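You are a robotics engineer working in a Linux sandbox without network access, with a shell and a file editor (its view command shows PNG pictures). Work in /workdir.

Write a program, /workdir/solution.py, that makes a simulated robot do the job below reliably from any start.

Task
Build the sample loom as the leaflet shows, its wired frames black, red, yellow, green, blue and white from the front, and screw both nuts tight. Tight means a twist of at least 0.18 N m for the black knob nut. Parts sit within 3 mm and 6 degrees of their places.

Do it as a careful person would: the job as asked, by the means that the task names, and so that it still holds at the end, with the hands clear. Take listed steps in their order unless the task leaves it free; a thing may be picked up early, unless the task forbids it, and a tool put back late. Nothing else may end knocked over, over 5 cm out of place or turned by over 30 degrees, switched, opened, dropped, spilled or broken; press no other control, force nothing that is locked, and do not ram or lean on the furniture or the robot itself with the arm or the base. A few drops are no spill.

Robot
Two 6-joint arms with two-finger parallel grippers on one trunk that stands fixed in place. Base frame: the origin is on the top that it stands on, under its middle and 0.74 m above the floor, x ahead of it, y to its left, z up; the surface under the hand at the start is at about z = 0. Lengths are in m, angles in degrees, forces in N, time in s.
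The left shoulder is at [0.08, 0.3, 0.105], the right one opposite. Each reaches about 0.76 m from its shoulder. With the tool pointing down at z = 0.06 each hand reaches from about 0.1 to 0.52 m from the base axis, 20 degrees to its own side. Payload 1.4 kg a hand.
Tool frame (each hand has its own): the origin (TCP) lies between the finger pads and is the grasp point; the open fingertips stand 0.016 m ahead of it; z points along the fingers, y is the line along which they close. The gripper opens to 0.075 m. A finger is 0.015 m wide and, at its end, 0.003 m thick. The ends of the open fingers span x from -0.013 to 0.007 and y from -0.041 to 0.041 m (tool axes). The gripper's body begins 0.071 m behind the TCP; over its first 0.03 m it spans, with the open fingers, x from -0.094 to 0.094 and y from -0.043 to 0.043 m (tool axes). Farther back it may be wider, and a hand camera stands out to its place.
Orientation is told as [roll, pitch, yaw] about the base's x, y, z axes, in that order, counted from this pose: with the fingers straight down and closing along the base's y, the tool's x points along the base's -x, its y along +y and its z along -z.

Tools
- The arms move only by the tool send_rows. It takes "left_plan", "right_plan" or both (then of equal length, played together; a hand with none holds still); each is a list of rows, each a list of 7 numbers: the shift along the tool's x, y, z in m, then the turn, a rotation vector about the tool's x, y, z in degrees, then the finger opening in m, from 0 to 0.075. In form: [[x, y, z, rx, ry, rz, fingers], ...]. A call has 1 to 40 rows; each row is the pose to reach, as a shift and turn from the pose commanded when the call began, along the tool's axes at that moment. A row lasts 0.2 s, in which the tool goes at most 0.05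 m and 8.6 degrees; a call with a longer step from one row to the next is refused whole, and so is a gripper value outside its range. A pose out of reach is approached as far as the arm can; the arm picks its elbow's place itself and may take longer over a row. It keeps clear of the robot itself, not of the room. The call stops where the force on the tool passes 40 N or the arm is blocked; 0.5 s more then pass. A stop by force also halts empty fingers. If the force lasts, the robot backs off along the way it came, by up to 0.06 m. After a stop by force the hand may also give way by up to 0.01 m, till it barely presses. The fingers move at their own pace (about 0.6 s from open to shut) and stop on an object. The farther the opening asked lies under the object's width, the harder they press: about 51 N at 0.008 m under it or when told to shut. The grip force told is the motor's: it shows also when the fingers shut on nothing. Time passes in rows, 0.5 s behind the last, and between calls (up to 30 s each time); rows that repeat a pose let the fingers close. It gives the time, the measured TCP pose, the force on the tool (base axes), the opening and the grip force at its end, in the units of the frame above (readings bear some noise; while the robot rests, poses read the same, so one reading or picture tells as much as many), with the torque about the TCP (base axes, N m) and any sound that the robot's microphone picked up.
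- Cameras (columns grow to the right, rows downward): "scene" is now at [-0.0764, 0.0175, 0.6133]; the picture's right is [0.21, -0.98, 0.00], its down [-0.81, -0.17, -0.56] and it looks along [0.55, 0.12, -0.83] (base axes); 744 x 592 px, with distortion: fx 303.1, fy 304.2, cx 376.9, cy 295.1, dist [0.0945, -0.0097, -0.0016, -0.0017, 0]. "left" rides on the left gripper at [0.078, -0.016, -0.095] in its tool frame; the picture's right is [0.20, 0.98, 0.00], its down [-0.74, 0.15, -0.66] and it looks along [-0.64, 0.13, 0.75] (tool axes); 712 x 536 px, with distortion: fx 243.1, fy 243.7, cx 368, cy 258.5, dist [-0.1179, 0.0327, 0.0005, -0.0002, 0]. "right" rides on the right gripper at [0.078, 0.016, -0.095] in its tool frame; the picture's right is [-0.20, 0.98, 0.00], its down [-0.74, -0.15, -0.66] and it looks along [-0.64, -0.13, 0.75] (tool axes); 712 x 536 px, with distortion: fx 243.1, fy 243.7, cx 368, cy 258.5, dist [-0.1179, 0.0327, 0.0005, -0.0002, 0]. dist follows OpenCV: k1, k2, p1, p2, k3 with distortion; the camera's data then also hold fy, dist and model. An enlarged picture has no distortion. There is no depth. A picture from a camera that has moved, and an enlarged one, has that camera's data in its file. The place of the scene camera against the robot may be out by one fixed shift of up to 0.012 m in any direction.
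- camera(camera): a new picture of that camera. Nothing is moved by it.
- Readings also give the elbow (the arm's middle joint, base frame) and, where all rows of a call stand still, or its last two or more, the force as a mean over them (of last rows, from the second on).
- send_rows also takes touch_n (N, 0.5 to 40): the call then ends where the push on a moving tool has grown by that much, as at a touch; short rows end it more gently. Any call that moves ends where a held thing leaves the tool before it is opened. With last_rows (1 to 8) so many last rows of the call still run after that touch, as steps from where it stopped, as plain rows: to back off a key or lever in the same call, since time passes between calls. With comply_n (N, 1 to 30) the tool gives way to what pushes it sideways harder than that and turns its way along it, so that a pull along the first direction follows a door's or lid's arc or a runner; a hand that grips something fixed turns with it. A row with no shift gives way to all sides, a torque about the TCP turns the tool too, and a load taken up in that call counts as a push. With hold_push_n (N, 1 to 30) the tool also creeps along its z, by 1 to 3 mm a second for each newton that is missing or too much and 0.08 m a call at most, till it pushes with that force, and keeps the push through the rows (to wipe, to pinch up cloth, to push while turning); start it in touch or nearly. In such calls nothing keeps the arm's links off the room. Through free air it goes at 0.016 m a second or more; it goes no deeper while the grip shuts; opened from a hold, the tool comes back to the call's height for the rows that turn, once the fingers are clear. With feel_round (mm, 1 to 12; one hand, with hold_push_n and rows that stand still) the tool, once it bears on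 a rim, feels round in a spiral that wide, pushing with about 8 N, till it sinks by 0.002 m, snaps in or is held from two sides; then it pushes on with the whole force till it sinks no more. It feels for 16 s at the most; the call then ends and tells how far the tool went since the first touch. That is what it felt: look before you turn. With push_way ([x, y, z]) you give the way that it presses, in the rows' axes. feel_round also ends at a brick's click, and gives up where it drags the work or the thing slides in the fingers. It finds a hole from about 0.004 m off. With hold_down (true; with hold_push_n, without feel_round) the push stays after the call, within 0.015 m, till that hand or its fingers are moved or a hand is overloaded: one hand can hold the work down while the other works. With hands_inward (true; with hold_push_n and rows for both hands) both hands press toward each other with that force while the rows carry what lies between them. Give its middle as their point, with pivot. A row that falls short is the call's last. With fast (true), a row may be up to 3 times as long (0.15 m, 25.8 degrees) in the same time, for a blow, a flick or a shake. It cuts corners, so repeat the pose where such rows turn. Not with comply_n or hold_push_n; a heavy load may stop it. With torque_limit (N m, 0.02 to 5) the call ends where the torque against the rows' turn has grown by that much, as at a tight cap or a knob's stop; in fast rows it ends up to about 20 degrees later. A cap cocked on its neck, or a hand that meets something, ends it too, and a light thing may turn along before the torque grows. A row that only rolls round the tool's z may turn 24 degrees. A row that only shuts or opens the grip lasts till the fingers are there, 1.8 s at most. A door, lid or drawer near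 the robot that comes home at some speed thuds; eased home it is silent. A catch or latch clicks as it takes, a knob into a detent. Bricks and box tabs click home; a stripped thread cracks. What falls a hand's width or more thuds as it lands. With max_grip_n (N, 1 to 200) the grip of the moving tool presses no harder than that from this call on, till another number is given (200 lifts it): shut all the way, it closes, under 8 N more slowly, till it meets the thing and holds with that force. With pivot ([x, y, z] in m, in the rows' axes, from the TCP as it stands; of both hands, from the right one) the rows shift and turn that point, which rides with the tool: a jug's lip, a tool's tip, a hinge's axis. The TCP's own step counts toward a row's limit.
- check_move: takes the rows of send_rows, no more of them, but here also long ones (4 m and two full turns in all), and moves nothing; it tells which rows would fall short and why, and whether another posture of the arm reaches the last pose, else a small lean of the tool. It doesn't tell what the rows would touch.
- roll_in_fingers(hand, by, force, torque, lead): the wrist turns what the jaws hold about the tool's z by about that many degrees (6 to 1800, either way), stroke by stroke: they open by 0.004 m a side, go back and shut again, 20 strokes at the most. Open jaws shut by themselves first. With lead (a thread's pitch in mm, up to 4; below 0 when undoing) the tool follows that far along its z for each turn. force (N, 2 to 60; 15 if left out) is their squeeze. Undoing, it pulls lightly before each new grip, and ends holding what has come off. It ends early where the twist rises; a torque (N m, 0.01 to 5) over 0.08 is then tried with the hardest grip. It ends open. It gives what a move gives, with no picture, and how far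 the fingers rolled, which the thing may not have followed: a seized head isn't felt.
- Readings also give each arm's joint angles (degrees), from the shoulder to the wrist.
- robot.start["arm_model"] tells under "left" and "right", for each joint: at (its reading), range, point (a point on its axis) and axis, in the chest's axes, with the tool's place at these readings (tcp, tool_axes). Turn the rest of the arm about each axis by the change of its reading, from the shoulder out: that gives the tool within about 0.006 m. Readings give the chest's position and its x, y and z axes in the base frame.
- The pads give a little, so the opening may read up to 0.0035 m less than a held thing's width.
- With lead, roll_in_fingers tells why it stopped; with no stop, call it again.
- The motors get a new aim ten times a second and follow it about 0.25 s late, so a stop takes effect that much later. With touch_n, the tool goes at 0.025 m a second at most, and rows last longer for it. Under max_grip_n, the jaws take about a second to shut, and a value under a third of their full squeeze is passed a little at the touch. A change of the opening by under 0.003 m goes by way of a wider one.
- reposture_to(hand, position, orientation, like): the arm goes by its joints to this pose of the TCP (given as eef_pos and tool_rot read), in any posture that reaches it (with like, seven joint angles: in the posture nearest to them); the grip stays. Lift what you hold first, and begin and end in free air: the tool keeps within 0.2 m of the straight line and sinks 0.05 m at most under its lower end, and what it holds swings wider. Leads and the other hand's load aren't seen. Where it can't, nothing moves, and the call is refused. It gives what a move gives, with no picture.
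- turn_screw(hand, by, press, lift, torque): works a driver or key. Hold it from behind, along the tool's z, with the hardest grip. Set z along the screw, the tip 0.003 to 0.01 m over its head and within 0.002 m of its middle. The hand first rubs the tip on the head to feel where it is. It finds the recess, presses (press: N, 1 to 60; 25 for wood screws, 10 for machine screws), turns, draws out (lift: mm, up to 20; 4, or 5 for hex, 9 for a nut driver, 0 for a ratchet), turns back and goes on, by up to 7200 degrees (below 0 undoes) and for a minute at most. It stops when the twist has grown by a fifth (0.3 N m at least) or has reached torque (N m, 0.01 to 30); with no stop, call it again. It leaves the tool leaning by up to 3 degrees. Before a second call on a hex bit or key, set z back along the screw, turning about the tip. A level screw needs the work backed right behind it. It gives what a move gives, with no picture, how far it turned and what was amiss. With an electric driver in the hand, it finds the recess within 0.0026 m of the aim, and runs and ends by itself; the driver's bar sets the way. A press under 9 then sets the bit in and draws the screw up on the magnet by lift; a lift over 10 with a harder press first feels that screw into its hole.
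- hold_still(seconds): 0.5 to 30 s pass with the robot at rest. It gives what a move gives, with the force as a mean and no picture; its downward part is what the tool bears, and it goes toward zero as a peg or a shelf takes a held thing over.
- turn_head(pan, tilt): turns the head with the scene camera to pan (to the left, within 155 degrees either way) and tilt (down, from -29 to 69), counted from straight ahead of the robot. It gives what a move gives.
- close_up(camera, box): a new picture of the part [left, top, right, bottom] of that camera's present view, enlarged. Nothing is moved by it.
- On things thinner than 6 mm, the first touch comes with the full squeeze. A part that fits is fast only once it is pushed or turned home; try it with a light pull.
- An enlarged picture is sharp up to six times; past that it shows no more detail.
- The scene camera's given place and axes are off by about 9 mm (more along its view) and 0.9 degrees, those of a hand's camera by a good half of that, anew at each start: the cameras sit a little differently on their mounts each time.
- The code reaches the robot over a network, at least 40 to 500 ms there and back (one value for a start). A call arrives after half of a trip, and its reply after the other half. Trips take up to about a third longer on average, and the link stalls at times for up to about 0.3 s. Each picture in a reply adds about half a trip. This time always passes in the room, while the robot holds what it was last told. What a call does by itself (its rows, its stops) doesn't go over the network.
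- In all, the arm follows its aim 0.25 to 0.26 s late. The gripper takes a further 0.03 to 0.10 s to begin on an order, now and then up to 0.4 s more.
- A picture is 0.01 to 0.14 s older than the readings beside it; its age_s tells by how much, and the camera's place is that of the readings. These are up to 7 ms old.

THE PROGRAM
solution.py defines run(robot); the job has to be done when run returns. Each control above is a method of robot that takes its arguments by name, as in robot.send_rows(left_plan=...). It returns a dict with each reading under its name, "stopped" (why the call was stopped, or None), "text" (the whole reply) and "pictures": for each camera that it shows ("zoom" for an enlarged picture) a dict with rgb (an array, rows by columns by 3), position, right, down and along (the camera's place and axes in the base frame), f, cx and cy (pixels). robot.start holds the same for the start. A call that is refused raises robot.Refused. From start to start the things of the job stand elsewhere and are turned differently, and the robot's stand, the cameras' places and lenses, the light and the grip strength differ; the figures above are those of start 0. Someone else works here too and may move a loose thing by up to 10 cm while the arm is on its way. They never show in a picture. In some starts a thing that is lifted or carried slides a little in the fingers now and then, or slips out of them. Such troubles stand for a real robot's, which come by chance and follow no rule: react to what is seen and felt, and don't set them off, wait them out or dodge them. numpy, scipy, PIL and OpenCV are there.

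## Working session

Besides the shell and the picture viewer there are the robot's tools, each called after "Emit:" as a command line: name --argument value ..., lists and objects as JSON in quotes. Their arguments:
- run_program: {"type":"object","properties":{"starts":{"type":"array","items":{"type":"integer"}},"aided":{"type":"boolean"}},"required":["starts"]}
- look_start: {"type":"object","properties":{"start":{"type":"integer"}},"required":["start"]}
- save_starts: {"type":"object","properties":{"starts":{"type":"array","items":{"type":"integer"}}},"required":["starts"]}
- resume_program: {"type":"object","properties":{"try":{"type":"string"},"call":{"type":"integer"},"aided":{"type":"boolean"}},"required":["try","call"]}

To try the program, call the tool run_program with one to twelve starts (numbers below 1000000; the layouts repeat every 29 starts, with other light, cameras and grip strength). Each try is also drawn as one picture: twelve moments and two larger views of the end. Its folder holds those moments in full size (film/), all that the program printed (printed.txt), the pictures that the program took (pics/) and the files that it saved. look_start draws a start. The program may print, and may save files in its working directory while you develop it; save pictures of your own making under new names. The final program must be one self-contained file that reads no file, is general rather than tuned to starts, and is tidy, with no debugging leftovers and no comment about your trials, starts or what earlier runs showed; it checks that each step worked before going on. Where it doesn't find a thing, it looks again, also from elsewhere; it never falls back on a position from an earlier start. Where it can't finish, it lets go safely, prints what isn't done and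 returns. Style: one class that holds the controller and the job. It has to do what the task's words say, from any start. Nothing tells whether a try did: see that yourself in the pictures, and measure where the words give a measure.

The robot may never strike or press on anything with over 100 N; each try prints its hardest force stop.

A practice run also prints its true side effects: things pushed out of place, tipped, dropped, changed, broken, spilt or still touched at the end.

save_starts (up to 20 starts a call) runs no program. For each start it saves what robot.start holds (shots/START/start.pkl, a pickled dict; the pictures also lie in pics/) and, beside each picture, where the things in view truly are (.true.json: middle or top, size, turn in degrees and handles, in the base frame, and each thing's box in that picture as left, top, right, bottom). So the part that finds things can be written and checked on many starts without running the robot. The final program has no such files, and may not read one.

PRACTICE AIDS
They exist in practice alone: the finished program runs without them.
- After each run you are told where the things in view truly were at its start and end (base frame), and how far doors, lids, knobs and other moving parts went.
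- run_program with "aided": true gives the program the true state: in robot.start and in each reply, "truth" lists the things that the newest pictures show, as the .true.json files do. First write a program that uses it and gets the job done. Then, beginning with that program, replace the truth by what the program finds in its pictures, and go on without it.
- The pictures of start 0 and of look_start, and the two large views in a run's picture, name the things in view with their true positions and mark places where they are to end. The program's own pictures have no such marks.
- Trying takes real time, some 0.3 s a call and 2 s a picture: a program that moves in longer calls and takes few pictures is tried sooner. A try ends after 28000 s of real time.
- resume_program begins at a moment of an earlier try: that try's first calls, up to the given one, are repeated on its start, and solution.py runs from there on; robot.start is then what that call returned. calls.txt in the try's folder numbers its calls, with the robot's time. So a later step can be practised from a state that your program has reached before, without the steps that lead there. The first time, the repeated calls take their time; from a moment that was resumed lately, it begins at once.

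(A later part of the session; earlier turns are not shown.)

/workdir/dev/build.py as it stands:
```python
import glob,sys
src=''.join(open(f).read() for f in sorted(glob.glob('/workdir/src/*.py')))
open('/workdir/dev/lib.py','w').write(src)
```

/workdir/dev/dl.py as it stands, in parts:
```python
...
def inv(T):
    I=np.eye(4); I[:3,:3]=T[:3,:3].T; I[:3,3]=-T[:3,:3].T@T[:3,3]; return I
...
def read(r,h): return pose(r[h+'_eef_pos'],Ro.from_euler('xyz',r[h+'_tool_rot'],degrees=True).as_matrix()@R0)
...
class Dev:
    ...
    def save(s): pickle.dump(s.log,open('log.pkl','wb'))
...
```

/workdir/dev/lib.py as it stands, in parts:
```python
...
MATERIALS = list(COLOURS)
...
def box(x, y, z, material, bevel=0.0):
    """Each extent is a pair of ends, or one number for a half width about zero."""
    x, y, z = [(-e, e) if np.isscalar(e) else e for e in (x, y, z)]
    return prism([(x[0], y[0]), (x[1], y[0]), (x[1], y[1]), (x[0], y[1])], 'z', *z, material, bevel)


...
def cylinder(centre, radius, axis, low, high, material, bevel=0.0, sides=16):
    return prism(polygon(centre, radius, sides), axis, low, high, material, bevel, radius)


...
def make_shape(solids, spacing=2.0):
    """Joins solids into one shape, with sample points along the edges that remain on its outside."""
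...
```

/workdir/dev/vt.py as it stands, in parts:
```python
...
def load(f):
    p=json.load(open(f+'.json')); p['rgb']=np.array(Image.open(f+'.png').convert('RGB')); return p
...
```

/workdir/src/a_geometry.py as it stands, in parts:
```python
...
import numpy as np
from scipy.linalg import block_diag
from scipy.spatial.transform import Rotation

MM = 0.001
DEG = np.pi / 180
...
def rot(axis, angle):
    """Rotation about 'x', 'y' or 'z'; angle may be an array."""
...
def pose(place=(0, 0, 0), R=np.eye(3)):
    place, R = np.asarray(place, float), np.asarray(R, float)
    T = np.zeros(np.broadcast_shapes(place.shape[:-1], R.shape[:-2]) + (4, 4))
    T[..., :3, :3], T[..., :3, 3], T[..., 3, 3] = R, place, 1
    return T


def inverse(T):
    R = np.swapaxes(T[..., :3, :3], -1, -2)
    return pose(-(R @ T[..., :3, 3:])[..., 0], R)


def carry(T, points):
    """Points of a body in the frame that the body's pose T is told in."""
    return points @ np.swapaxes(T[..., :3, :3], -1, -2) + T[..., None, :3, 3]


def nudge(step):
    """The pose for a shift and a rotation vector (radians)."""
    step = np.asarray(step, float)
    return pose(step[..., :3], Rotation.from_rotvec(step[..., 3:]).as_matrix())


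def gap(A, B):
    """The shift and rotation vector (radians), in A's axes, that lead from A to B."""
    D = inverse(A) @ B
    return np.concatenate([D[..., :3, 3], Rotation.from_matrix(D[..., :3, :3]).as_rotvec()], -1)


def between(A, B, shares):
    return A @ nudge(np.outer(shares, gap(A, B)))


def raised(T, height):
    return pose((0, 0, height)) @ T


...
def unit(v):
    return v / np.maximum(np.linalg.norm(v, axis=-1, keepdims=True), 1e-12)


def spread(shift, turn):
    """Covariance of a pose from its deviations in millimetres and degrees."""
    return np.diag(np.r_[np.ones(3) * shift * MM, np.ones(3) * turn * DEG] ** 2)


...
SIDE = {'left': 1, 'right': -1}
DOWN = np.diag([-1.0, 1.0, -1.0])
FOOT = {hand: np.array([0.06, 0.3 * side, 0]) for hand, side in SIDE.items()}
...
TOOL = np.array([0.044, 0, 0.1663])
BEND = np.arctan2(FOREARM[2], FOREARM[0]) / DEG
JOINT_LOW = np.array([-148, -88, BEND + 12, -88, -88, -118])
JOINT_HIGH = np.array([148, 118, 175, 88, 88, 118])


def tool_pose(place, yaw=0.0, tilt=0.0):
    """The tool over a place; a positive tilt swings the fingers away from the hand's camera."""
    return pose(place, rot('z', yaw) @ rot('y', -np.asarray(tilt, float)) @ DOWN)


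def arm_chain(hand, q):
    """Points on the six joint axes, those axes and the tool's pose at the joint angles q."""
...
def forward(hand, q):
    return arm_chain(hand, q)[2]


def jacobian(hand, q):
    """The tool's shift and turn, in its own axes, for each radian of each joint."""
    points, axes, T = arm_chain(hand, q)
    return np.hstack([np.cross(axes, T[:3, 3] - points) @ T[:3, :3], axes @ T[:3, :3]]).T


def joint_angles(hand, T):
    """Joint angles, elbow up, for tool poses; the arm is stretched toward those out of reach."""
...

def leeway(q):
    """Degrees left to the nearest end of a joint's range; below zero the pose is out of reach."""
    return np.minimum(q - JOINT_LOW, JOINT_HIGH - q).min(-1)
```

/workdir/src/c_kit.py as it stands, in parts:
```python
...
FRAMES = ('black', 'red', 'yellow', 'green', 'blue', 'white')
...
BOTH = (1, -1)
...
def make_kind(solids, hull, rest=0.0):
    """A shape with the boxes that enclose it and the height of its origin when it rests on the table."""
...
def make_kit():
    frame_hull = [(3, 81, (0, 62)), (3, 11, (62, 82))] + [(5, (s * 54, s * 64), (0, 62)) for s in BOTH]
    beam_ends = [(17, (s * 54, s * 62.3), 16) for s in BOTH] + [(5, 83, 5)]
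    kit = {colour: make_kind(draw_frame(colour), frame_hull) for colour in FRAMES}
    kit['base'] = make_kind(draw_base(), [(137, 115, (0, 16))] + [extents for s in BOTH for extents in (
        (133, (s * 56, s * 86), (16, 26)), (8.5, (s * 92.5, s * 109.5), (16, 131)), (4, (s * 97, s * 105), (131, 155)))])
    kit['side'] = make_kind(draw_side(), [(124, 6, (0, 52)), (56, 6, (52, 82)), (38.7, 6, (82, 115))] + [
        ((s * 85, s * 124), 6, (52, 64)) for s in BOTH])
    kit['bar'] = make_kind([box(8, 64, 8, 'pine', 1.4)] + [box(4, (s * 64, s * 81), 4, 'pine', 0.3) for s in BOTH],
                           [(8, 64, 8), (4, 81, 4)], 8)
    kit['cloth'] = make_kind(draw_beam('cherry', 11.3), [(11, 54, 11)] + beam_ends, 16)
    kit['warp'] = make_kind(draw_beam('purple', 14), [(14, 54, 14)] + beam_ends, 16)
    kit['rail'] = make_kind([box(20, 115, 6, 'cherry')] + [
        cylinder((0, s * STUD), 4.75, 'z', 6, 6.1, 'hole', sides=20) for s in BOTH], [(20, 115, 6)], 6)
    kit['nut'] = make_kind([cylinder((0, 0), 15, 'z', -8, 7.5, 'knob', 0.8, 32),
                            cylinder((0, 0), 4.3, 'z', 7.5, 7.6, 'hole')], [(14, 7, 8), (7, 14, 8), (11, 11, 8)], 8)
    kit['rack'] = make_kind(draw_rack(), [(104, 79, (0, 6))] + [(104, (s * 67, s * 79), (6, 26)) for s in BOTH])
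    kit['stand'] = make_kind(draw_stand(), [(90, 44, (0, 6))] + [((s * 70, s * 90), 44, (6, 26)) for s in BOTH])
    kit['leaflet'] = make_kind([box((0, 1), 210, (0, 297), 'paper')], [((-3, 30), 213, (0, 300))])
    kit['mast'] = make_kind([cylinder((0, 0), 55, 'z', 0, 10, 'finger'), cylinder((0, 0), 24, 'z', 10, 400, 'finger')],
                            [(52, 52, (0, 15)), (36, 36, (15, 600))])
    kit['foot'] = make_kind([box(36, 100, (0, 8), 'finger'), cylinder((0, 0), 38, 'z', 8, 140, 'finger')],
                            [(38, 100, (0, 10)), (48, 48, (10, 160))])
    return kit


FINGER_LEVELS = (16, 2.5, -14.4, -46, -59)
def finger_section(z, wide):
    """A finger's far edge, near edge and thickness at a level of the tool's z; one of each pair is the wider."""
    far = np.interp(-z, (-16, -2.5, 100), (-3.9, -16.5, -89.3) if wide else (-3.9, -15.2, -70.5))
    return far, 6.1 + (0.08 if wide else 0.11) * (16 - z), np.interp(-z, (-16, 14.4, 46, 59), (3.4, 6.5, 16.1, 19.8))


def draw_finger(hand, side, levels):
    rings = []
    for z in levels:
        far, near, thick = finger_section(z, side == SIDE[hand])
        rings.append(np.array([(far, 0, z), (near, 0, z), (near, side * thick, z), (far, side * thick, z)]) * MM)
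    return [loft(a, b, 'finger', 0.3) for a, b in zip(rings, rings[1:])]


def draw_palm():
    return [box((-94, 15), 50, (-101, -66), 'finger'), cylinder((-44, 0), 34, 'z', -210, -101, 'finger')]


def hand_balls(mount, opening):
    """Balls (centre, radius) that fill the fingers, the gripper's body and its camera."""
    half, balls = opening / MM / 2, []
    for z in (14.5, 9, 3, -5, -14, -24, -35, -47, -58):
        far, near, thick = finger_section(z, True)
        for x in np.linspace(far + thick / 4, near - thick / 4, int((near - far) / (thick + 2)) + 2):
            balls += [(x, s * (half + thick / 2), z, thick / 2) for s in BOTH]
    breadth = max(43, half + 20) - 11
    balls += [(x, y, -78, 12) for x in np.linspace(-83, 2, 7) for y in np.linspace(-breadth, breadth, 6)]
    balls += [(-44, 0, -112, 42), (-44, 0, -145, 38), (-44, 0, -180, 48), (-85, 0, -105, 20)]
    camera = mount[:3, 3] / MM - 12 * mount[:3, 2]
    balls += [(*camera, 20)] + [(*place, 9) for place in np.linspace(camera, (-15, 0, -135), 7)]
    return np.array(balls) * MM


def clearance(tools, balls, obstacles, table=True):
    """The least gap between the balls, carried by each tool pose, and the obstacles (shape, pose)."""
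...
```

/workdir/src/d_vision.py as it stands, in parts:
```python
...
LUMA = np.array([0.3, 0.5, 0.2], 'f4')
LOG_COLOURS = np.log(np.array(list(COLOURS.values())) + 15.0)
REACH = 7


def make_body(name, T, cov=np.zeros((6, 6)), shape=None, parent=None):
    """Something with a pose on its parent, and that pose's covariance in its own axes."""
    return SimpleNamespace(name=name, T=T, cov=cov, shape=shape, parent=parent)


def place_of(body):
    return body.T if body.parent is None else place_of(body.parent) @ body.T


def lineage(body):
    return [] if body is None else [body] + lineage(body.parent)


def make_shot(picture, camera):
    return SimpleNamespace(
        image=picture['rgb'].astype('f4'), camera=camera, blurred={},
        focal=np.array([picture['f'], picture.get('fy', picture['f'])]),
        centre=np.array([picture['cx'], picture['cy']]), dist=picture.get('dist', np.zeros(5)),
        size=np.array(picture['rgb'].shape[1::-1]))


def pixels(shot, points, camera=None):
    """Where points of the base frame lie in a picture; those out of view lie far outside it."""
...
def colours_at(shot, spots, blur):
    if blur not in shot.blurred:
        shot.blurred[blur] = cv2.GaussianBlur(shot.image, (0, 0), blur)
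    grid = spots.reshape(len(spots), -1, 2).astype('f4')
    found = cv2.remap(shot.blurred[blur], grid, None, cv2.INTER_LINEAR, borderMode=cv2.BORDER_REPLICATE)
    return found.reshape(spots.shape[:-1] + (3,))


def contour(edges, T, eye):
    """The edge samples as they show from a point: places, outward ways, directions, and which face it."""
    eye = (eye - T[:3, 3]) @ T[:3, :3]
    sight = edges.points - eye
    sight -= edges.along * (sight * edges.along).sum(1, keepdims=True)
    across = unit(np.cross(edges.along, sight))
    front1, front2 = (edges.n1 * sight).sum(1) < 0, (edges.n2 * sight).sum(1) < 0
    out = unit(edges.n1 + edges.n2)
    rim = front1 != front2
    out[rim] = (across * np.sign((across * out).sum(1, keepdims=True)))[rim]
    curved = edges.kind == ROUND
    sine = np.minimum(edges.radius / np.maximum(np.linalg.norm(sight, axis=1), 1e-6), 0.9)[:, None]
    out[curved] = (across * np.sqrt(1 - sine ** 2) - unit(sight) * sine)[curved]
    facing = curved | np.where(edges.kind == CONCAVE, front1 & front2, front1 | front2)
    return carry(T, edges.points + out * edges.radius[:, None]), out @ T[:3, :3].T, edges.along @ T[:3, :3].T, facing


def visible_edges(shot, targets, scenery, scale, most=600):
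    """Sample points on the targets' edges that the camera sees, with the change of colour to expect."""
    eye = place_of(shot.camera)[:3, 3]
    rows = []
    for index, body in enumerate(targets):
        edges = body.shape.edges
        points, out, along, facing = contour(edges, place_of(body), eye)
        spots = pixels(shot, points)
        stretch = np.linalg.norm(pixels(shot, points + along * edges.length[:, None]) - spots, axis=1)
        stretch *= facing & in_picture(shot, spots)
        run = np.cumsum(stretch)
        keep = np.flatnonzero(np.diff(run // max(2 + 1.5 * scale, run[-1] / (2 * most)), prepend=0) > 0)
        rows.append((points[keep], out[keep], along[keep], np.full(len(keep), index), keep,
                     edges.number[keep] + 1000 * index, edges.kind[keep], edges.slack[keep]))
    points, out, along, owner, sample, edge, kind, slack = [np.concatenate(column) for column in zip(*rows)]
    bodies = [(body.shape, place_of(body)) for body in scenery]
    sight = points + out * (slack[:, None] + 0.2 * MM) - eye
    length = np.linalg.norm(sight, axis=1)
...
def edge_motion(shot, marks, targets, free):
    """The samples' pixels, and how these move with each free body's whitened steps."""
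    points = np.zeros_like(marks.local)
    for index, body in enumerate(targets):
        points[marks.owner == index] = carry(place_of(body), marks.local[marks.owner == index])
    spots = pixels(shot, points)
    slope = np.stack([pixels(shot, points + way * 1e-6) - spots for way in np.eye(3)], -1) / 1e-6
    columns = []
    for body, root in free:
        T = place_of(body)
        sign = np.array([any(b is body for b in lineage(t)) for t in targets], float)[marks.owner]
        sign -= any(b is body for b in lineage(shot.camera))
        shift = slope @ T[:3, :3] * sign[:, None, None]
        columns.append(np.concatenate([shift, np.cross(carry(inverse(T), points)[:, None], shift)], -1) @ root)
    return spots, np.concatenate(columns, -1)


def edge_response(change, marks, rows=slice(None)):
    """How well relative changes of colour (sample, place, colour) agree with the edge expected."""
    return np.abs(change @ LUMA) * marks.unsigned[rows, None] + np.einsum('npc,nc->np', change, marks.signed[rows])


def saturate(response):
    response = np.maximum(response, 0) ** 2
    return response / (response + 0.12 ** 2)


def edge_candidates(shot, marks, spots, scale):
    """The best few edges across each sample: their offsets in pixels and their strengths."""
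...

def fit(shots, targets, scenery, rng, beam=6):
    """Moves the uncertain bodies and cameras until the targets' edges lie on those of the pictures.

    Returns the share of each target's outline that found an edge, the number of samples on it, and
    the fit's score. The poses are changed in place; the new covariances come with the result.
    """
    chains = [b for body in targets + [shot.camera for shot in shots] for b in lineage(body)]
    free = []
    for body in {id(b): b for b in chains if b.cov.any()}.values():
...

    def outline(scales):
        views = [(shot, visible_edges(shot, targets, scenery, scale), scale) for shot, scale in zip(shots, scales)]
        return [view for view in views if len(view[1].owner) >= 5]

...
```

```bash
cd /workdir; python - <<'E'
import re
p='src/a_geometry.py';s=open(p).read()
s=s.replace("from scipy.linalg import block_diag\n","from scipy.optimize import linear_sum_assignment\n")
s=s.replace('''def between(A, B, shares):''','''def adjoint(T):
    """Turns a small shift and turn, told in the axes of a frame at T, into the axes that T is told in."""
    R = T[:3, :3]
    return np.block([[R, np.cross(T[:3, 3], R.T).T], [np.zeros((3, 3)), R]])


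def between(A, B, shares):''')
s=s.replace('''def spread(shift, turn):
    """Covariance of a pose from its deviations in millimetres and degrees."""
    return np.diag(np.r_[np.ones(3) * shift * MM, np.ones(3) * turn * DEG] ** 2)
''','''def sizes(shift, turn):
    """Six figures for a pose, from millimetres and degrees given for each axis or for all three."""
    return np.r_[np.ones(3) * shift * MM, np.ones(3) * turn * DEG]


def spread(shift, turn):
    return np.diag(sizes(shift, turn) ** 2)


def offset(x=0.0, y=0.0, z=0.0, roll=0.0, pitch=0.0, yaw=0.0):
    """A pose from millimetres and degrees."""
    return pose(np.array([x, y, z]) * MM, rot('z', yaw) @ rot('y', pitch) @ rot('x', roll))
''')
s=s.replace('''def leeway(q):''','''def weight_on_joints(hand, q):
    """About how hard the arm's own weight twists each joint, in kilogram metres."""
    points, axes, T = arm_chain(hand, q)
    masses = [(3, 1.0, points[..., 2, :]), (4, 0.9, points[..., 3, :]), (6, 1.0, carry(T, HAND_MIDDLE)[..., 0, :])]
    return sum(mass * (np.arange(6) < joints) * np.cross(place[..., None, :] - points, axes)[..., 2]
               for joints, mass, place in masses)


def leeway(q):''')
s=s.replace("BEND = np","HAND_MIDDLE = np.array([[-0.035, 0, -0.1]])\nBEND = np")
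open(p,'w').write(s)

p='src/d_vision.py';s=open(p).read()
a=s.index('def make_body');b=s.index('def place_of')
s=s[:a]+'''def make_body(name, T, shape=None, parent=None):
    """Something with a pose on its parent. Its slots and lever tie that pose to the shared covariance."""
    return SimpleNamespace(name=name, T=T, shape=shape, parent=parent, slots=np.zeros(0, int), lever=np.eye(6))


'''+s[b:]
a=s.index('def fit(');b=s.index('    def outline(scales)')
s=s[:a]+'''def fit(shot, targets, scenery, cov, rng, beam=6):
    """Finds the poses of the uncertain bodies and the camera that lay the targets' edges on the picture's.

    Nothing is changed. The result tells the share of the outline that found an edge, the poses, and
    the step and covariance of the shared estimate; it is None if too little is in view.
    """
    chains = [b for body in targets + [shot.camera] for b in lineage(body)]
    bodies = list({id(b): b for b in chains if len(b.slots)}.values())
    shared = np.hstack([cov[:, b.slots] @ b.lever.T for b in bodies])
    values, vectors = np.linalg.eigh(np.vstack([b.lever @ shared[b.slots] for b in bodies]))
    vectors, deviations = vectors[:, values > 1e-11], np.sqrt(values[values > 1e-11])
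    free = list(zip(bodies, np.split(vectors * deviations, len(bodies))))
    before = [body.T for body in bodies]

    def move(state):
        for (body, root), T in zip(free, before):
            body.T = T @ nudge(root @ state)

    def outline(state, scale):
        move(state)
        return visible_edges(shot, targets, scenery, scale)

    def settle(state, marks, scale, widths):
        move(state)
        spots, motion = edge_motion(shot, marks, targets, free)
        found, strength = edge_candidates(shot, marks, spots, scale)
        slope, blur = np.einsum('na,nak->nk', marks.normal, motion), np.hypot(0.8 * scale, 0.15 * MM * marks.zoom)
        step = np.zeros(len(state))
        for width in widths:
            near = strength * np.exp(-0.5 * ((found - (slope @ step)[:, None]) / (width * blur[:, None])) ** 2)
            share = near / (near.sum(1, keepdims=True) + 0.25) * (marks.weight / blur ** 2 / width)[:, None]
            normal = np.eye(len(state)) + slope.T @ (slope * share.sum(1)[:, None])
            step = np.linalg.solve(normal, slope.T @ (share * found).sum(1) - state)
        state = state + step
        support = marks.weight @ near.max(1) / (marks.weight.sum() + 3)
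        return SimpleNamespace(state=state, support=support, score=support - 0.002 * (state @ state), normal=normal)

    def search():
        rest = np.zeros(len(deviations))
        marks = outline(rest, 1)
        if len(marks.owner) < FEWEST_EDGES:
            return None
        doubt = np.sqrt(np.median((edge_motion(shot, marks, targets, free)[1] ** 2).sum((1, 2))))
        ladder = 2 ** np.arange(int(np.clip(np.log2(doubt / 4), 0, 2)), -1, -1)
        coarse = outline(rest, ladder[0]) if ladder[0] > 1 else marks
        coarse = coarse if len(coarse.owner) >= FEWEST_EDGES else marks
        guesses = [rest] + likely_states(shot, coarse, *edge_motion(shot, coarse, targets, free), ladder[0],
                                         int(np.clip(12 * doubt ** 2, 300, 12000)), beam if doubt > 2.5 else 1, rng)
        for scale in ladder:
            fits = []
            for state in guesses:
                own = outline(state, scale) if len(ladder) > 1 else marks
                if len(own.owner) >= FEWEST_EDGES:
                    first = settle(state, own, scale, np.geomspace(3, 1.3, 8))
                    fits.append(settle(first.state, own, scale, np.geomspace(1.8, 1, 8)))
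            fits.sort(key=lambda f: -f.score)
            guesses = [f.state for f in fits[:max(2, len(fits) // 2)]]
        marks = outline(guesses[0], 1) if guesses else None
        if marks is None or len(marks.owner) < FEWEST_EDGES:
            return None
        result = settle(guesses[0], marks, 1, np.geomspace(1.5, 1, 10))
        gain = shared @ vectors / deviations
        result.step, result.count = gain @ result.state, len(marks.owner)
        result.cov = cov - gain @ (np.eye(len(rest)) - np.linalg.inv(result.normal)) @ gain.T
        return result

    outcome = search()
    move(np.zeros(len(deviations)))
    return outcome


def likely_states(shot, marks, spots, motion, scale, trials, wanted, rng):
    """Tries random steps of the bodies and returns the best few that differ from each other."""
    states = rng.standard_normal((trials, motion.shape[-1])) * rng.uniform(0.3, 1.3, (trials, 1))
    rows = np.unique(np.linspace(0, len(spots) - 1, 200).astype(int))
    moved = (spots[rows, :, None] + motion[rows] @ states.T).transpose(0, 2, 1).astype('f4')
    one, other = [colours_at(shot, moved + sign * 1.5 * scale * marks.normal[rows, None].astype('f4'), 0.8 * scale)
                  for sign in BOTH]
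    found = saturate(0.6 * edge_response((one - other) / ((one + other) / 2 + 15), marks, rows))
    scores = marks.weight[rows] @ found / marks.weight[rows].sum() - 0.002 * (states ** 2).sum(1)
    shifts, best = moved[::10].transpose(1, 0, 2) / scale, []
    for _ in range(wanted):
        best.append(scores.argmax())
        scores[np.linalg.norm(shifts - shifts[best[-1]], axis=2).mean(1) < 2.5] = -9
    return list(states[best])
'''
s=s.replace("REACH = 7\n","REACH = 7\nFEWEST_EDGES = 8\n")
s=s.replace('''    columns = []
    for body, root in free:
        T = place_of(body)
        sign = np.array([any(b is body for b in lineage(t)) for t in targets], float)[marks.owner]
        sign -= any(b is body for b in lineage(shot.camera))
        shift = slope @ T[:3, :3] * sign[:, None, None]
        columns.append(np.concatenate([shift, np.cross(carry(inverse(T), points)[:, None], shift)], -1) @ root)
    return spots, np.concatenate(columns, -1)
''','''    motion = 0
    for body, root in free:
        T = place_of(body)
        sign = np.array([any(b is body for b in lineage(t)) for t in targets], float)[marks.owner]
        sign -= any(b is body for b in lineage(shot.camera))
        shift = slope @ T[:3, :3] * sign[:, None, None]
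        motion = motion + np.concatenate([shift, np.cross(carry(inverse(T), points)[:, None], shift)], -1) @ root
    return spots, motion
''').replace('''how these move with each free body's whitened steps''','''how these move with the whitened steps of the free bodies''')
open(p,'w').write(s)
E
cat dev/f5.py; cat dev/g3.py; cat runs/009_start3/calls.txt | head -20
```

```text
from ba import *
P,views=pickle.load(open('dims.pkl','rb'))
acc={}
for shot,t,sc in views:
    if not np.any(shot.dist): continue
    C=place_of(shot.camera);u=np.stack(np.meshgrid(np.arange(5,707,4.),np.arange(5,330,4.)),-1).reshape(-1,2)
    K=np.array([[shot.focal[0],0,shot.centre[0]],[0,shot.focal[1],shot.centre[1]],[0,0,1]])
    r=cv2.undistortPointsIter(u[:,None],K,np.array(shot.dist,float),None,None,(3,50,1e-9))[:,0]
    rays=unit(np.c_[r,np.ones(len(r))])@C[:3,:3].T
    d,m,n,b=cast(C[:3,3],rays,[(x.shape,place_of(x)) for x in sc]);c=shot.image[u[:,1].astype(int),u[:,0].astype(int)]
    tab=np.median(c[(m==0)&(d<.4)],0)
    for k in np.unique(m):
      for up in(0,1):
        sel=(m==k)&((n[:,2]>.7)==up)&(d<.5)
        if sel.sum()>15: acc.setdefault((MATERIALS[k],up),[]).append(np.median(c[sel],0)/tab*[140,100,55])
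for k in sorted(acc): print(k,len(acc[k]),np.median(acc[k],0).round(),np.std(acc[k],0).round())
def crop(v,pts,r=40,up=6):
    shot,t,sc=v;c=pixels(shot,np.array(pts))[0].astype(int)
    im=draw(shot,t,sc,up=up,bright=1.2);return im[max(0,c[1]-r)*up:(c[1]+r)*up,max(0,c[0]-r)*up:(c[0]+r)*up]
B={b.kind:b for b in views[0][1]}
mont([crop(views[22],carry(B['warp'].T,np.array([[0,.073,0]])),80,4),crop(views[21],carry(B['warp'].T,np.array([[0,-.073,0]])),80,4),crop(views[21],carry(B['warp'].T,np.array([[0,.073,0]])),80,4),crop(views[24],carry(B['base'].T,np.array([[0,-.101,.14]])),60,5)],4)
from ba import *
import dl
P,_=pickle.load(open('dims.pkl','rb'));_,mounts=pickle.load(open('fing.pkl','rb'))
S=shapes(P);rng=np.random.default_rng(0);h='left'
st=pickle.load(open(f'/workdir/shots/3/start.pkl','rb'))
B=[body(f'{k}{j}',k,T,S) for j,(k,T) in enumerate(truth(3))]
log=pickle.load(open(f'/workdir/runs/009_start3/log.pkl','rb'));out=[];ims=[]
off=nudge(np.r_[0,0,0,np.array([-.7,-.4,-3.5])*DEG]);first=True
for e in log:
    if e['kind']!='pic': continue
    p=e['pic'];R=dl.read(e['r'],h)
    tool=make_body('tool',R@off,spread(3,1) if first else spread(1,.3));first=False
    cam=make_body('cam',mounts[3,h],parent=tool);w=e['r'][h+'_grip_width']
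    G=[body('g',f'{n}{h}{s}',pose((0,s*w/2,0)),S,parent=tool) for s in(1,-1) for n in('finger','root')]+[body('palm','palm',np.eye(4),S,parent=tool)]
    shot=make_shot(p,cam);t=time.time();r=fit([shot],B[:1],B+G,rng);off=inverse(R)@tool.T
    if e['tag']=='test': ims.append(draw(shot,B,B+G));print(time.time()-t,r.score,gap(R,tool.T)*np.r_[[1000]*3,[1/DEG]*3],np.sqrt(np.diag(r.covs[0][1]))*np.r_[[1000]*3,[1/DEG]*3]);continue
    out.append((joint_angles(h,e['cmd'][h]),joint_angles(h,R),joint_angles(h,tool.T),(tool.T-R)[:3,3]*1000,(campose(p)-R@MOUNT[h])[:3,3]*1000,dl.joints(e['r'],h)))
c,r,t,d,cp,jr=map(np.array,zip(*out))
np.set_printoptions(precision=2)
for i in range(len(c)): print(f'{c[i,0]-c[0,0]:5.2f}',r[i]-c[0],(t-r)[i]-(t-r).mean(0),d[i]-d.mean(0))
print((t-r).std(0),d.std(0),cp.std(0),(jr-r).std(0))
mont(ims,3)
1 1.2 s send_rows
2 2.7 s send_rows
3 4.3 s send_rows
4 5.2 s reposture_to
5 5.3 s close_up
6 5.5 s close_up
7 5.7 s close_up
8 6.6 s send_rows
9 6.8 s close_up
10 7.7 s send_rows
11 7.8 s close_up
12 8.7 s send_rows
13 8.9 s close_up
14 9.8 s send_rows
15 9.9 s close_up
16 10.8 s send_rows
17 11.0 s close_up
18 11.9 s send_rows
19 12.0 s close_up
20 12.9 s send_rows
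```

```bash
cd /workdir; cat > src/e_search.py <<'E'


# ---------------------------------------------------------------- searching a picture

def spot(shot, shape, rests, centre, half, step=0.004):
    """Lays a shape's outline on an undistorted picture, in each way of resting, at each place of a grid.

    Returns the best poses round the centre with their scores, the best first.
    """
    camera = place_of(shot.camera)
    shrink = min(1, np.linalg.norm(centre - camera[:3, 3]) / shot.focal[0] / (0.4 * step))
    small = cv2.resize(shot.image, None, fx=shrink, fy=shrink, interpolation=cv2.INTER_AREA)
    lens = np.vstack([np.c_[np.diag(shot.focal), shot.centre + 0.5] * shrink - [0, 0, 0.5], [0, 0, 1]])
    project = lens @ inverse(camera)[:3]
    levels = np.log(cv2.GaussianBlur(small, (0, 0), 0.7) + 15)
    slopes = [cv2.Sobel(levels, -1, *way, scale=0.3) for way in ((1, 0), (0, 1))]
    ways, answers = {}, {}

    def answer(way, unsigned, *signed):
        if way not in ways:
            cos, sin = np.cos(way * np.pi / 8), np.sin(way * np.pi / 8)
            ways[way] = (cv2.addWeighted(slopes[0], cos, slopes[1], sin, 0),
                         np.abs(cv2.addWeighted(slopes[0], -sin, slopes[1], cos, 0) @ LUMA))
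        across, askew = ways[way]
        response = np.abs(across @ LUMA) * (unsigned / 4) + across @ (np.array(signed, 'f4') / 4) - askew
        return cv2.dilate(saturate(response), np.ones((3, 3)))

    size = tuple((2 * np.asarray(half) / step + 1).astype(int))
    corner = np.array([-half[0], -half[1], 0])
    best, which = np.zeros(size[::-1], 'f4'), np.zeros(size[::-1], int)
    for index, rest in enumerate(rests):
        body = make_body('sought', pose(centre) @ rest, shape)
        marks = visible_edges(shot, [body], [body], 1 / shrink, 60)
        if len(marks.owner) < FEWEST_EDGES:
            continue
        rows = np.searchsorted(np.cumsum(marks.weight), (np.arange(48) + 0.5) / 48 * marks.weight.sum())
        keys = np.c_[np.arctan2(marks.normal[:, 1], marks.normal[:, 0]) * 8 / np.pi, 4 * marks.unsigned, 4 * marks.signed]
        total = np.zeros_like(best)
        for key, point in zip(map(tuple, np.round(keys[rows]).tolist()), carry(body.T, marks.local[rows]) + corner):
            if key not in answers:
                answers[key] = answer(*key)
            grid = np.c_[project[:, :2] * step, project @ np.r_[point, 1]]
            total += cv2.warpPerspective(answers[key], grid, size, flags=cv2.INTER_NEAREST | cv2.WARP_INVERSE_MAP)
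        which[total > best], best = index, np.maximum(best, total)
    rows, columns = np.nonzero((best == cv2.dilate(best, np.ones((7, 7)))) & (best > 8))
    found = [(best[r, c] / 48, pose(centre + corner + [c * step, r * step, 0]) @ rests[which[r, c]])
             for r, c in zip(rows, columns)]
    return sorted(found, key=lambda entry: -entry[0])[:40]


def top_colour(shot, body):
    """The colour, as logarithms, along the top bar of a wired frame."""
    points = np.array([(0, y, z) for y, z in ((-45, 62), (-30, 62), (30, 62), (45, 62), (-5, 82), (5, 82))]) * MM
    return np.log(np.median(colours_at(shot, pixels(shot, carry(place_of(body), points)), 0.8), axis=0) + 15)


def name_colours(colours):
    """The frames' names for six colours, whatever the light's own colour."""
    expected = LOG_COLOURS[[MATERIALS.index(name) for name in FRAMES]]
    misfit = ((colours - colours.mean(0))[:, None] - (expected - expected.mean(0))) @ (np.eye(3) - 0.2)
    return [FRAMES[index] for index in linear_sum_assignment((misfit ** 2).sum(-1))[1]]
E
cat > src/f_paths.py <<'E'


# ---------------------------------------------------------------- paths

JOINT_LEVERS = np.array([0.4, 0.45, 0.35, 0.25, 0.22, 0.13]) * DEG


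def joint_distance(a, b):
    """Roughly how far the hand travels between two postures."""
    return np.linalg.norm((a - b) * JOINT_LEVERS, axis=-1)


def joint_line(a, b, step):
    return np.linspace(a, b, int(joint_distance(a, b) / step) + 2)[1:]


def plan_path(hand, start, goal, room, rng):
    """Postures to pass on the way to the goal, as far from things as can be had; None if there is no way."""
    at_start, at_goal = room(np.array([start, goal])) - 1.5 * MM
    lifted = [joint_angles(hand, raised(forward(hand, q), h)) for q in (start, goal) for h in (0.03, 0.06, 0.1, 0.15)]
    for margin in (0.03, 0.018, 0.01, 0.005):
        def passable(a, b):
            line = joint_line(a, b, max(0.012, margin))
            needed = np.minimum(at_start + 0.2 * joint_distance(line, start), at_goal + 0.2 * joint_distance(line, goal))
            return (room(line) >= np.minimum(needed, margin)).all()

        if passable(start, goal):
            return [goal]
        middles = start + (goal - start) * rng.uniform(-0.2, 1.2, (240, 1)).clip(0, 1)
        vias = np.vstack([lifted, middles + rng.standard_normal((240, 6)) * rng.uniform(3, 26, (240, 1))])
        vias = vias[(leeway(vias) > 1) & (forward(hand, vias)[:, 0, 3] < 0.66)]
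        vias = vias[room(vias) >= np.minimum(margin, max(at_start, at_goal) + 0.005)]
        lengths = (joint_distance(start, vias)[:, None] + joint_distance(vias[:, None], vias) + joint_distance(vias, goal)
                   + 0.03 * (1 - np.eye(len(vias))))
        leaves, arrives, tries = {}, {}, 0
        for i, j in zip(*np.unravel_index(np.argsort(lengths, axis=None), lengths.shape)):
            if i not in leaves:
                leaves[i] = passable(start, vias[i])
            if leaves[i] and j not in arrives:
                arrives[j] = passable(vias[j], goal)
            if leaves[i] and arrives[j]:
                if i == j or passable(vias[i], vias[j]):
                    return [vias[i], goal] if i == j else [vias[i], vias[j], goal]
                tries += 1
            if tries > 60 or lengths[i, j] > joint_distance(start, goal) + 0.012 / margin:
                break
    return None


def rows_between(start, poses, shift=0.046, turn=8.0):
    """The poses with as many more between them as keep each step within a row's limits."""
    rows = []
    for T in poses:
        step = gap(start, T)
        count = int(max(np.linalg.norm(step[:3]) / shift, np.linalg.norm(step[3:]) / DEG / turn)) + 1
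        rows.extend(between(start, T, np.arange(1, count + 1) / count))
        start = T
    return np.array(rows)


def best_correction(lever, error):
    """The joint step that best removes a scaled error, given that each joint that moves stops a little off."""
    best, least = np.zeros(6), error @ error
    for chosen in itertools.product((0.0, 1.0), repeat=6):
        used = lever * chosen
        step = np.linalg.solve(used.T @ used + 0.3 * np.eye(6), used.T @ error)
        cost = ((error - used @ step) ** 2).sum() + ((used * STOP_SCATTER) ** 2).sum() + 0.3 * step @ step
        if cost < least and np.abs(step[np.array(chosen) > 0]).min(initial=1) > 0.05:
            best, least = step, cost
    return best
E
python - <<'E'
p='/workdir/src/a_geometry.py';s=open(p).read()
s=s.replace('''JOINT_HIGH = np.array([148, 118, 175, 88, 88, 118])
''','''JOINT_HIGH = np.array([148, 118, 175, 88, 88, 118])
JOINT_PLAY = np.array([0.2, 0.7, 0.55, 0.55, 0.4, 0.4])
STOP_SCATTER = np.array([0.06, 0.12, 0.12, 0.1, 0.08, 0.08])
''')
open(p,'w').write(s)
p='/workdir/src/c_kit.py';s=open(p).read()
s=s.replace('''    return kit
''','''    kit['limb'] = make_kind([cylinder((0, 0), 40, 'z', -30, 295, 'paper', sides=8)], [(42, 42, (-30, 300))])
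    kit['palm'] = make_kind([box((-94, 15), 50, (-101, -66), 'finger'), cylinder((-44, 0), 34, 'z', -260, -101, 'finger')],
                            [((-94, 100), 55, (-260, 16))])
    for hand, side in itertools.product(SIDE, BOTH):
        kit[hand, side] = make_shape(draw_finger(side, side == SIDE[hand]))
    return kit
''')
s=s.replace('''def draw_finger(hand, side, levels):
    rings = []
    for z in levels:
        far, near, thick = finger_section(z, side == SIDE[hand])''','''def draw_finger(side, wide):
    rings = []
    for z in FINGER_LEVELS:
        far, near, thick = finger_section(z, wide)''')
a=s.index('def draw_palm');b=s.index('def hand_balls')
s=s[:a]+s[b:]
open(p,'w').write(s)
E
cat > src/g_robot.py <<'E'


# ---------------------------------------------------------------- the controller and the job

class Setback(Exception):
    """A step did not work out as planned."""


PARKED = np.array([90, 10, 60, 85, 0, 0])
ARM_ERRORS = np.array([[1.0, 1.0, 1.0, 2.0, 2.5, 3.5], [0, 0.4, 0.5, 1.5, 1.5, 0.5], [0.06] * 6])
BACKLASH = np.array([-0.12, 0, 0, 0, -0.05, -0.05])
ARM_RESIDUAL = spread(1.2, 0.3)


class LoomBuilder:
    """Keeps one estimate of the arms, the cameras and the things on the table, and builds the loom with it."""

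    def __init__(self, robot):
        self.robot, self.rng, self.kit = robot, np.random.default_rng(0), make_kit()
        self.cov, self.tracked, self.lenses = np.zeros((0, 0)), [], {}
        self.things = [make_body('mast', pose(), self.kit['mast'])]
        self.things += [make_body('foot', pose(place), self.kit['foot']) for place in FOOT.values()]
        self.base = None
        self.head = self.add_camera('scene', None, spread(9, 0.9))
        self.arms = [self.add_arm(hand) for hand in SIDE]
        self.sense(robot.start)

    # ------------------------------------------------------------ the estimate

    def track(self, body, cov):
        """Takes a body into the estimate, or forgets what was known of it."""
        if not len(body.slots):
            body.slots = len(self.cov) + np.arange(len(cov))
            self.cov = np.pad(self.cov, (0, len(cov)))
            self.tracked.append(body)
        self.cov[body.slots], self.cov[:, body.slots] = 0, 0
        self.cov[np.ix_(body.slots, body.slots)] = cov
        return body

    def loosen(self, body, cov):
        self.cov[np.ix_(body.slots[-6:], body.slots[-6:])] += cov

    def accept(self, result):
        self.cov = (result.cov + result.cov.T) / 2
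        for body in self.tracked:
            body.T = body.T @ nudge(body.lever @ result.step[body.slots])
        for arm in self.arms:
            fitted = arm.tool.T
            arm.errors = arm.errors + result.step[arm.tool.slots[:-6]].reshape(3, 6)
            self.pose_arm(arm)
            arm.residual = gap(forward(arm.hand, arm.joints), fitted)
            arm.tool.T = fitted

    def doubt(self, body, other):
        """The deviations of a body's pose against another's, in the first body's axes."""
        lever = np.zeros((6, len(self.cov)))
        for sign, end in ((1, body), (-1, other)):
            for link in lineage(end):
                if len(link.slots):
                    lever[:, link.slots] += sign * adjoint(inverse(place_of(body)) @ place_of(link)) @ link.lever
        return np.sqrt(np.abs(np.diag(lever @ self.cov @ lever.T)))

    def add_camera(self, name, parent, cov):
        picture = self.robot.start['pictures'][name]
        T = camera_pose(picture) if parent is None else inverse(parent.T) @ camera_pose(picture)
        camera = self.track(make_body(name, T, parent=parent), cov)
        self.lenses[name] = make_shot(picture, camera)
        return camera

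    def add_arm(self, hand):
        """An arm's errors are, for each joint, an offset, a sag under its weight and a backlash."""
        T = read_pose(self.robot.start, hand)
        tool = self.track(make_body(hand, T, self.kit['palm']), np.diag(np.r_[ARM_ERRORS.ravel() ** 2, np.diag(ARM_RESIDUAL)]))
        return SimpleNamespace(
            hand=hand, tool=tool, camera=self.add_camera(hand, tool, spread([4.5, 4.5, 5.5], 0.4)),
            fingers=[make_body('finger', pose(), self.kit[hand, side], tool) for side in BOTH],
            limbs=[make_body('limb', pose(), self.kit['limb']) for _ in range(2)],
            aim=T, read=joint_angles(hand, T), way=np.zeros(6), play=JOINT_PLAY.copy(), droop=np.zeros(6),
            errors=np.array([np.zeros(6), np.zeros(6), BACKLASH]), residual=np.zeros(6),
            opening=OPEN, width=OPEN, load=None, parked=False, synced=False)

    def pose_arm(self, arm):
        causes = np.array([np.ones(6), weight_on_joints(arm.hand, arm.read), arm.way])
        arm.joints = arm.read + (arm.errors * causes).sum(0)
        points, _, T = arm_chain(arm.hand, arm.joints)
        arm.tool.T = T @ nudge(arm.residual)
        slope = jacobian(arm.hand, arm.joints) * DEG
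        arm.tool.lever = np.hstack([slope * cause for cause in causes] + [np.eye(6)])
        for finger, side in zip(arm.fingers, BOTH):
            finger.T = pose((0, side * arm.width / 2, 0))
        for limb, a, b in zip(arm.limbs, points[1:], points[2:]):
            limb.T = facing(a, b)

    def sense(self, reply):
        """Follows the arms by their readings; what the arms' errors do not explain fades as they move."""
        self.reply = reply
        for arm in self.arms:
            read = joint_angles(arm.hand, read_pose(reply, arm.hand))
            moved, arm.read, arm.width = read - arm.read, read, reply[arm.hand + '_grip_width']
            arm.way = np.clip(arm.way + moved / 0.14, -1, 1)
            kept, slots = np.exp(-np.linalg.norm(moved) / 20), arm.tool.slots[-6:]
            arm.residual = arm.residual * kept
            self.cov[slots] *= kept
            self.cov[:, slots] *= kept
            self.loosen(arm.tool, (1 - kept ** 2) * ARM_RESIDUAL)
            self.pose_arm(arm)

    def call(self, control, **arguments):
        self.sense(getattr(self.robot, control)(**arguments))
        return self.reply

    # ------------------------------------------------------------ moving

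    def postures(self, arm, tools):
        return joint_angles(arm.hand, tools @ inverse(nudge(arm.residual)))

    def obstacles(self, arm, *ignored):
        others = [body for other in self.arms if other is not arm for body in (other.tool, *other.limbs)]
        return [(body.shape, place_of(body)) for body in self.things + others
                if not any(body is b for b in (arm.load, *ignored))]

    def room(self, arm, joints, balls, obstacles):
        """How far the hand, as the balls fill it, and the forearm stay from things in each posture."""
        points, _, tools = arm_chain(arm.hand, joints)
        forearms = facing(points[:, 2], points[:, 3])
        return np.minimum(clearance(tools, balls, obstacles), clearance(forearms, FOREARM_BALLS, obstacles) + 0.005)

    def send(self, arm, poses, **options):
        """Plays poses as rows. Returns False if the arm was stopped or could not get there."""
        rows = rows_between(arm.aim, poses, *((0.13, 23.0) if options.get('fast') else ()))
        while len(rows):
            turned = np.cumsum(np.linalg.norm(gap(np.concatenate([[arm.aim], rows[:-1]]), rows)[:, 3:], axis=1))
            part, rows = np.split(rows, [min(40, np.searchsorted(turned, 170 * DEG))])
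            steps = gap(arm.aim, part)
            plan = np.c_[steps[:, :3], steps[:, 3:] / DEG, np.full(len(part), arm.opening)]
            reply = self.call('send_rows', **{arm.hand + '_plan': plan.tolist()}, **options)
            arm.aim, arm.parked = part[-1], False
            if reply['stopped'] or any('out of reach' in key for key in reply):
                arm.aim, arm.synced = read_pose(reply, arm.hand), False
                return False
        return True

    def follow(self, arm, path, free=True, **options):
        """Leads the arm through postures. Each joint is told as much more as its friction will hold it back."""
        start, last, aim = arm.read, arm.joints.copy(), joint_angles(arm.hand, arm.aim)
        behind, way, aims = aim - start - arm.droop, np.zeros(6), []
        for joints in path:
            going = np.abs(joints - last) > 0.04
            way = np.where(going, np.sign(joints - last), way)
            read = joints - (arm.errors * [np.ones(6), weight_on_joints(arm.hand, joints), way]).sum(0)
            lead = np.maximum(arm.play, np.minimum(way * behind, arm.play + 0.3) * (np.abs(read - start) < 0.5) * free)
            if not aims and len(path) > 1:
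                aims.append(np.where(going & (way * behind < 0.7 * arm.play), start + arm.droop + 0.7 * way * arm.play, aim))
            aim, last = np.where(going, read + arm.droop + way * lead, aim), np.where(going, joints, last)
            aims.append(aim)
        aims = np.clip(aims, JOINT_LOW - [2, 2, 8, 2, 2, 2], JOINT_HIGH + 2)
        arrived = self.send(arm, forward(arm.hand, aims), **options)
        if arrived and free and arm.synced:
            surplus = (aim - arm.read - arm.droop - way * arm.play) * (way * arm.way > 0.9) * (np.abs(arm.read - start) > 0.12)
            arm.play = np.clip(arm.play + 0.3 * way * surplus, 0.4 * JOINT_PLAY, 2 * JOINT_PLAY)
            arm.droop = np.clip(arm.droop + 0.2 * surplus, -JOINT_PLAY, JOINT_PLAY)
        return arrived

    def glide(self, arm, tools, pace=5.0, free=True, **options):
        """Moves the true tool along straight lines, by so many millimetres a row."""
        path = self.postures(arm, rows_between(arm.tool.T, tools, pace * MM, 0.45 * pace))
        if leeway(path).min() < min(-4, leeway(arm.joints) - 1):
            raise Setback('the way is out of reach')
        return self.follow(arm, path, free, **options)

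    def settle(self, arm, goal, focus, tolerance):
        """Brings a frame that rides on the tool to a goal, as far as the readings tell."""
        for _ in range(7):
            error = gap(arm.tool.T @ focus, goal) / tolerance
            lever = adjoint(inverse(focus)) @ jacobian(arm.hand, arm.joints) * DEG / tolerance[:, None]
            step = best_correction(lever, error)
            if np.abs(error).max() < 1 or not step.any():
                return
            if np.abs(error).max() > 8:
                self.glide(arm, [goal @ inverse(focus)], 10)
            else:
                self.follow(arm, [arm.joints + step])

    def travel(self, arm, goal):
        """Takes the arm, and what it holds, round everything else to a posture."""
        balls, obstacles = hand_balls(arm.camera.T, max(arm.opening, arm.width)), self.obstacles(arm)
        if arm.load is not None:
            balls = np.vstack([balls, np.c_[carry(arm.load.T, arm.load.shape.balls[:, :3]), arm.load.shape.balls[:, 3]]])
        corners = plan_path(arm.hand, arm.joints, goal, lambda q: self.room(arm, q, balls, obstacles), self.rng)
        if corners is None:
            raise Setback('no free way for the arm')
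        path, last = [], arm.joints
        for corner in corners:
            line = joint_line(last, corner, 0.03)
            path += [(last + line[0]) / 2, *line[:-1], (corner + [last, *line][-2]) / 2, corner]
            last = corner
        if not self.follow(arm, path):
            raise Setback('the arm was stopped on its way')

    def sync(self, arm):
        """Makes the pose that the robot holds as commanded known again; for free air only."""
        turn = Rotation.from_matrix(arm.aim[:3, :3] @ DOWN).as_euler('xyz', degrees=True)
        try:
            self.call('reposture_to', hand=arm.hand, position=arm.aim[:3, 3].tolist(), orientation=turn.tolist())
            arm.synced = True
        except self.robot.Refused:
            arm.synced = False

    def park(self, arm):
        if not arm.parked:
            self.travel(arm, PARKED * [SIDE[arm.hand], 1, 1, 1, 1, 1])
            if not arm.synced:
                self.sync(arm)
            arm.parked = True

    def take_up(self, arm):
        """Clears the table for one arm."""
        for other in self.arms:
            if other is not arm:
                self.park(other)
        if not arm.synced:
            self.park(arm)

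    def set_fingers(self, arm, opening, **options):
        arm.opening = float(np.clip(opening, 0, OPEN))
        self.send(arm, [arm.aim], **options)

    # ------------------------------------------------------------ looking

    def scenery(self):
        return self.things + [body for arm in self.arms for body in (arm.tool, *arm.fingers, *arm.limbs)]

    def photograph(self, camera, points, border=12):
        """An enlarged picture that takes in the points, as far as they are in view."""
        lens = self.lenses[camera.name]
        spots = np.clip(pixels(lens, points), 0, lens.size)
        low, high = spots.min(0) - border, spots.max(0) + border
        size = lens.size * np.clip(((high - low) / lens.size).max(), 0.17, 1)
        low = np.clip((low + high - size) / 2, 0, lens.size - size)
        reply = self.call('close_up', camera=camera.name, box=np.r_[low, low + size].astype(int).tolist())
        if camera.parent is not None:
            self.loosen(camera.parent, spread(0.25, 0.06))
        self.loosen(camera, spread(0.04, 0.012))
        return make_shot(reply['pictures']['zoom'], camera)

    def see(self, shot, targets, enough=0.3):
        """Improves the estimate by a picture of the targets. Returns whether they were seen."""
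        result = fit(shot, targets, self.scenery(), self.cov, self.rng)
        if result is None or result.score < enough:
            return False
        self.accept(result)
        return True
E
python - <<'E'
p='/workdir/src/a_geometry.py';s=open(p).read()
s=s.replace('''def sizes(''','''def facing(place, target):
    """A pose at a place whose z axis points at the target."""
    z = unit(target - place)
    x = unit(np.cross([0.01, 0.02, 1], z))
    return pose(place, np.stack([x, np.cross(z, x), z], -1))


def sizes(''')
s=s.replace('''def tool_pose(''','''def read_pose(reply, hand):
    turn = Rotation.from_euler('xyz', reply[hand + '_tool_rot'], degrees=True)
    return pose(reply[hand + '_eef_pos'], turn.as_matrix() @ DOWN)


def tool_pose(''')
s=s.replace("HAND_MIDDLE =","OPEN = 0.075\nFOREARM_BALLS = np.array([(0, 0, z, 0.045) for z in (0, 0.06, 0.12, 0.18, 0.25)])\nHAND_MIDDLE =")
open(p,'w').write(s)
p='/workdir/src/d_vision.py';s=open(p).read()
s=s.replace('''def make_shot(''','''def camera_pose(picture):
    axes = Rotation.from_matrix(np.c_[picture['right'], picture['down'], picture['along']])
    return pose(picture['position'], axes.as_matrix())


def make_shot(''')
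s=s.replace("facing = curved","fronting = curved").replace("edges.along @ T[:3, :3].T, facing","edges.along @ T[:3, :3].T, fronting").replace("along, facing = contour","along, fronting = contour").replace("stretch *= facing &","stretch *= fronting &")
open(p,'w').write(s)
E
grep -n "facing" src/*.py; cat runs/009_start3/pics/005_zoom.json; python dev/build.py
```

```text
src/a_geometry.py:85:def facing(place, target):
src/g_robot.py:92:            limb.T = facing(a, b)
src/g_robot.py:125:        forearms = facing(points[:, 2], points[:, 3])cat: runs/009_start3/pics/005_zoom.json: No such file or directory
```

```bash
cd /workdir; cat > dev/dv.py <<'E'
"""development wrapper"""
import sys; sys.path.insert(0,'/workdir/dev')
import pickle, time, os, json
from lib import *
import lib
from PIL import Image
np.set_printoptions(precision=2,suppress=True,linewidth=170)
U=np.r_[[1000]*3,[1/DEG]*3]
def draw(shot,targets,scenery,up=1,bright=1.):
    m=visible_edges(shot,targets,scenery,1,most=3000)
    im=cv2.resize(np.clip(shot.image*bright,0,255).astype('u1'),None,fx=up,fy=up,interpolation=cv2.INTER_CUBIC)
    for i,b in enumerate(targets):
        if not (m.owner==i).any(): continue
        for u in pixels(shot,carry(place_of(b),m.local[m.owner==i])):
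            x,y=np.round((u+.5)*up-.5).astype(int); im[y:y+1+(up>1),x:x+1+(up>1)]=[(0,255,255),(255,0,255),(0,255,0),(255,255,0)][i%4]
    return im
def mont(ims,cols,out='/workdir/dev/a.png',f=1):
    w=max(i.shape[1] for i in ims);h=max(i.shape[0] for i in ims)
    W=np.zeros((h*((len(ims)+cols-1)//cols),w*cols,3),'u1')
    for k,i in enumerate(ims): W[(k//cols)*h:(k//cols)*h+i.shape[0],(k%cols)*w:(k%cols)*w+i.shape[1]]=i
    if f!=1: W=cv2.resize(W,None,fx=f,fy=f,interpolation=cv2.INTER_AREA)
    Image.fromarray(W).save(out)
def truth(s):
    th={}
    for c in ['scene','left','right']:
        for t in json.load(open(f'/workdir/shots/{s%29}/pics/000_{c}.true.json'))['things']: th[(t['name'],tuple(t['centre']))]=t
    out=[]
    for t in th.values():
        n=t['name'];c=np.array(t['centre']);y=t['yaw']
        k={'loom base':'base','loom side frame':'side','cross bar':'bar','top rail':'rail','black knob nut':'nut','purple warp beam':'warp','bare cloth beam':'cloth'}.get(n,n.split()[0])
        if k in('base','side') or 'heddle' in n or 'reed' in n or 'raddle' in n: c[2]=t['foot_top_z'][0]
        T=pose(c,rot('z',y+90))
        if k=='base' and T[0,0]<0: T=T@pose(R=rot('z',180))
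        out.append((k,T))
    y=[T for k,T in out if k=='yellow'][0]
    out+=[('rack',pose((y[0,3]+.0875,y[1,3],0))),('stand',pose((.355,y[1,3]+.59,0))),('leaflet',pose((y[0,3]+.0875+.103,y[1,3]+.353,.003),rot('y',30)))]
    return out
def start_number(): return int(os.getcwd().split('start')[-1].split('_')[0])
E
cat > solution.py <<'E'
import sys; sys.path.insert(0,'/workdir/dev')
from dv import *
def run(robot):
    b=LoomBuilder(robot);out={'start':{k:v for k,v in robot.start.items()},'views':[]}
    th=truth(start_number())
    b.things+=[make_body(k,T,b.kit[k]) for k,T in th]
    def keep(tag,shot): out['views'].append((tag,{k:v for k,v in b.reply.items()}))
    try:
        for a in b.arms: b.park(a); print(a.hand,a.read,a.synced,b.reply['t'])
        keep('wide',b.photograph(b.head,np.array([[x,y,0] for x in(.1,.7) for y in(-.4,.75)])))
        for y in(-.2,.17,.54):
            keep('tile',b.photograph(b.head,np.array([[x,y+d,z] for x,z in((.03,0),(.7,0.03)) for d in(-.27,.27)]),0))
        base=th[0][1]
        for a in b.arms:
            b.take_up(a)
            d=base[:2,3]-FOOT[a.hand][:2];yaw=np.degrees(np.arctan2(d[1],d[0]))
            T=tool_pose(np.r_[base[:2,3]-unit(d)*.15,.21],yaw,10)
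            b.travel(a,b.postures(a,T));print(a.hand,gap(T,a.tool.T)*U,a.play,a.droop,b.reply['t'])
            keep(a.hand,b.photograph(a.camera,carry(base,b.kit['base'].corners),25))
    finally: pickle.dump(out,open('out.pkl','wb'))
E
python -c "
import sys; sys.path.insert(0,'dev')
from dv import *
class R: pass
r=R(); r.start=pickle.load(open('shots/0/start.pkl','rb')); b=LoomBuilder(r); print(b.cov.shape)
b.things+=[make_body(k,T,b.kit[k]) for k,T in truth(0)]
def call(c,**k): print(c,len(k.get('left_plan',[]))); return dict(r.start,stopped=None)
b.call=call
t=time.time();b.park(b.arms[0]);print(time.time()-t)
print(weight_on_joints('left',b.arms[0].read))
"
```

```text
(66, 66)
send_rows 29
reposture_to 0
0.06849956512451172
[ 0.    0.79  0.47 -0.01  0.   -0.  ]
```

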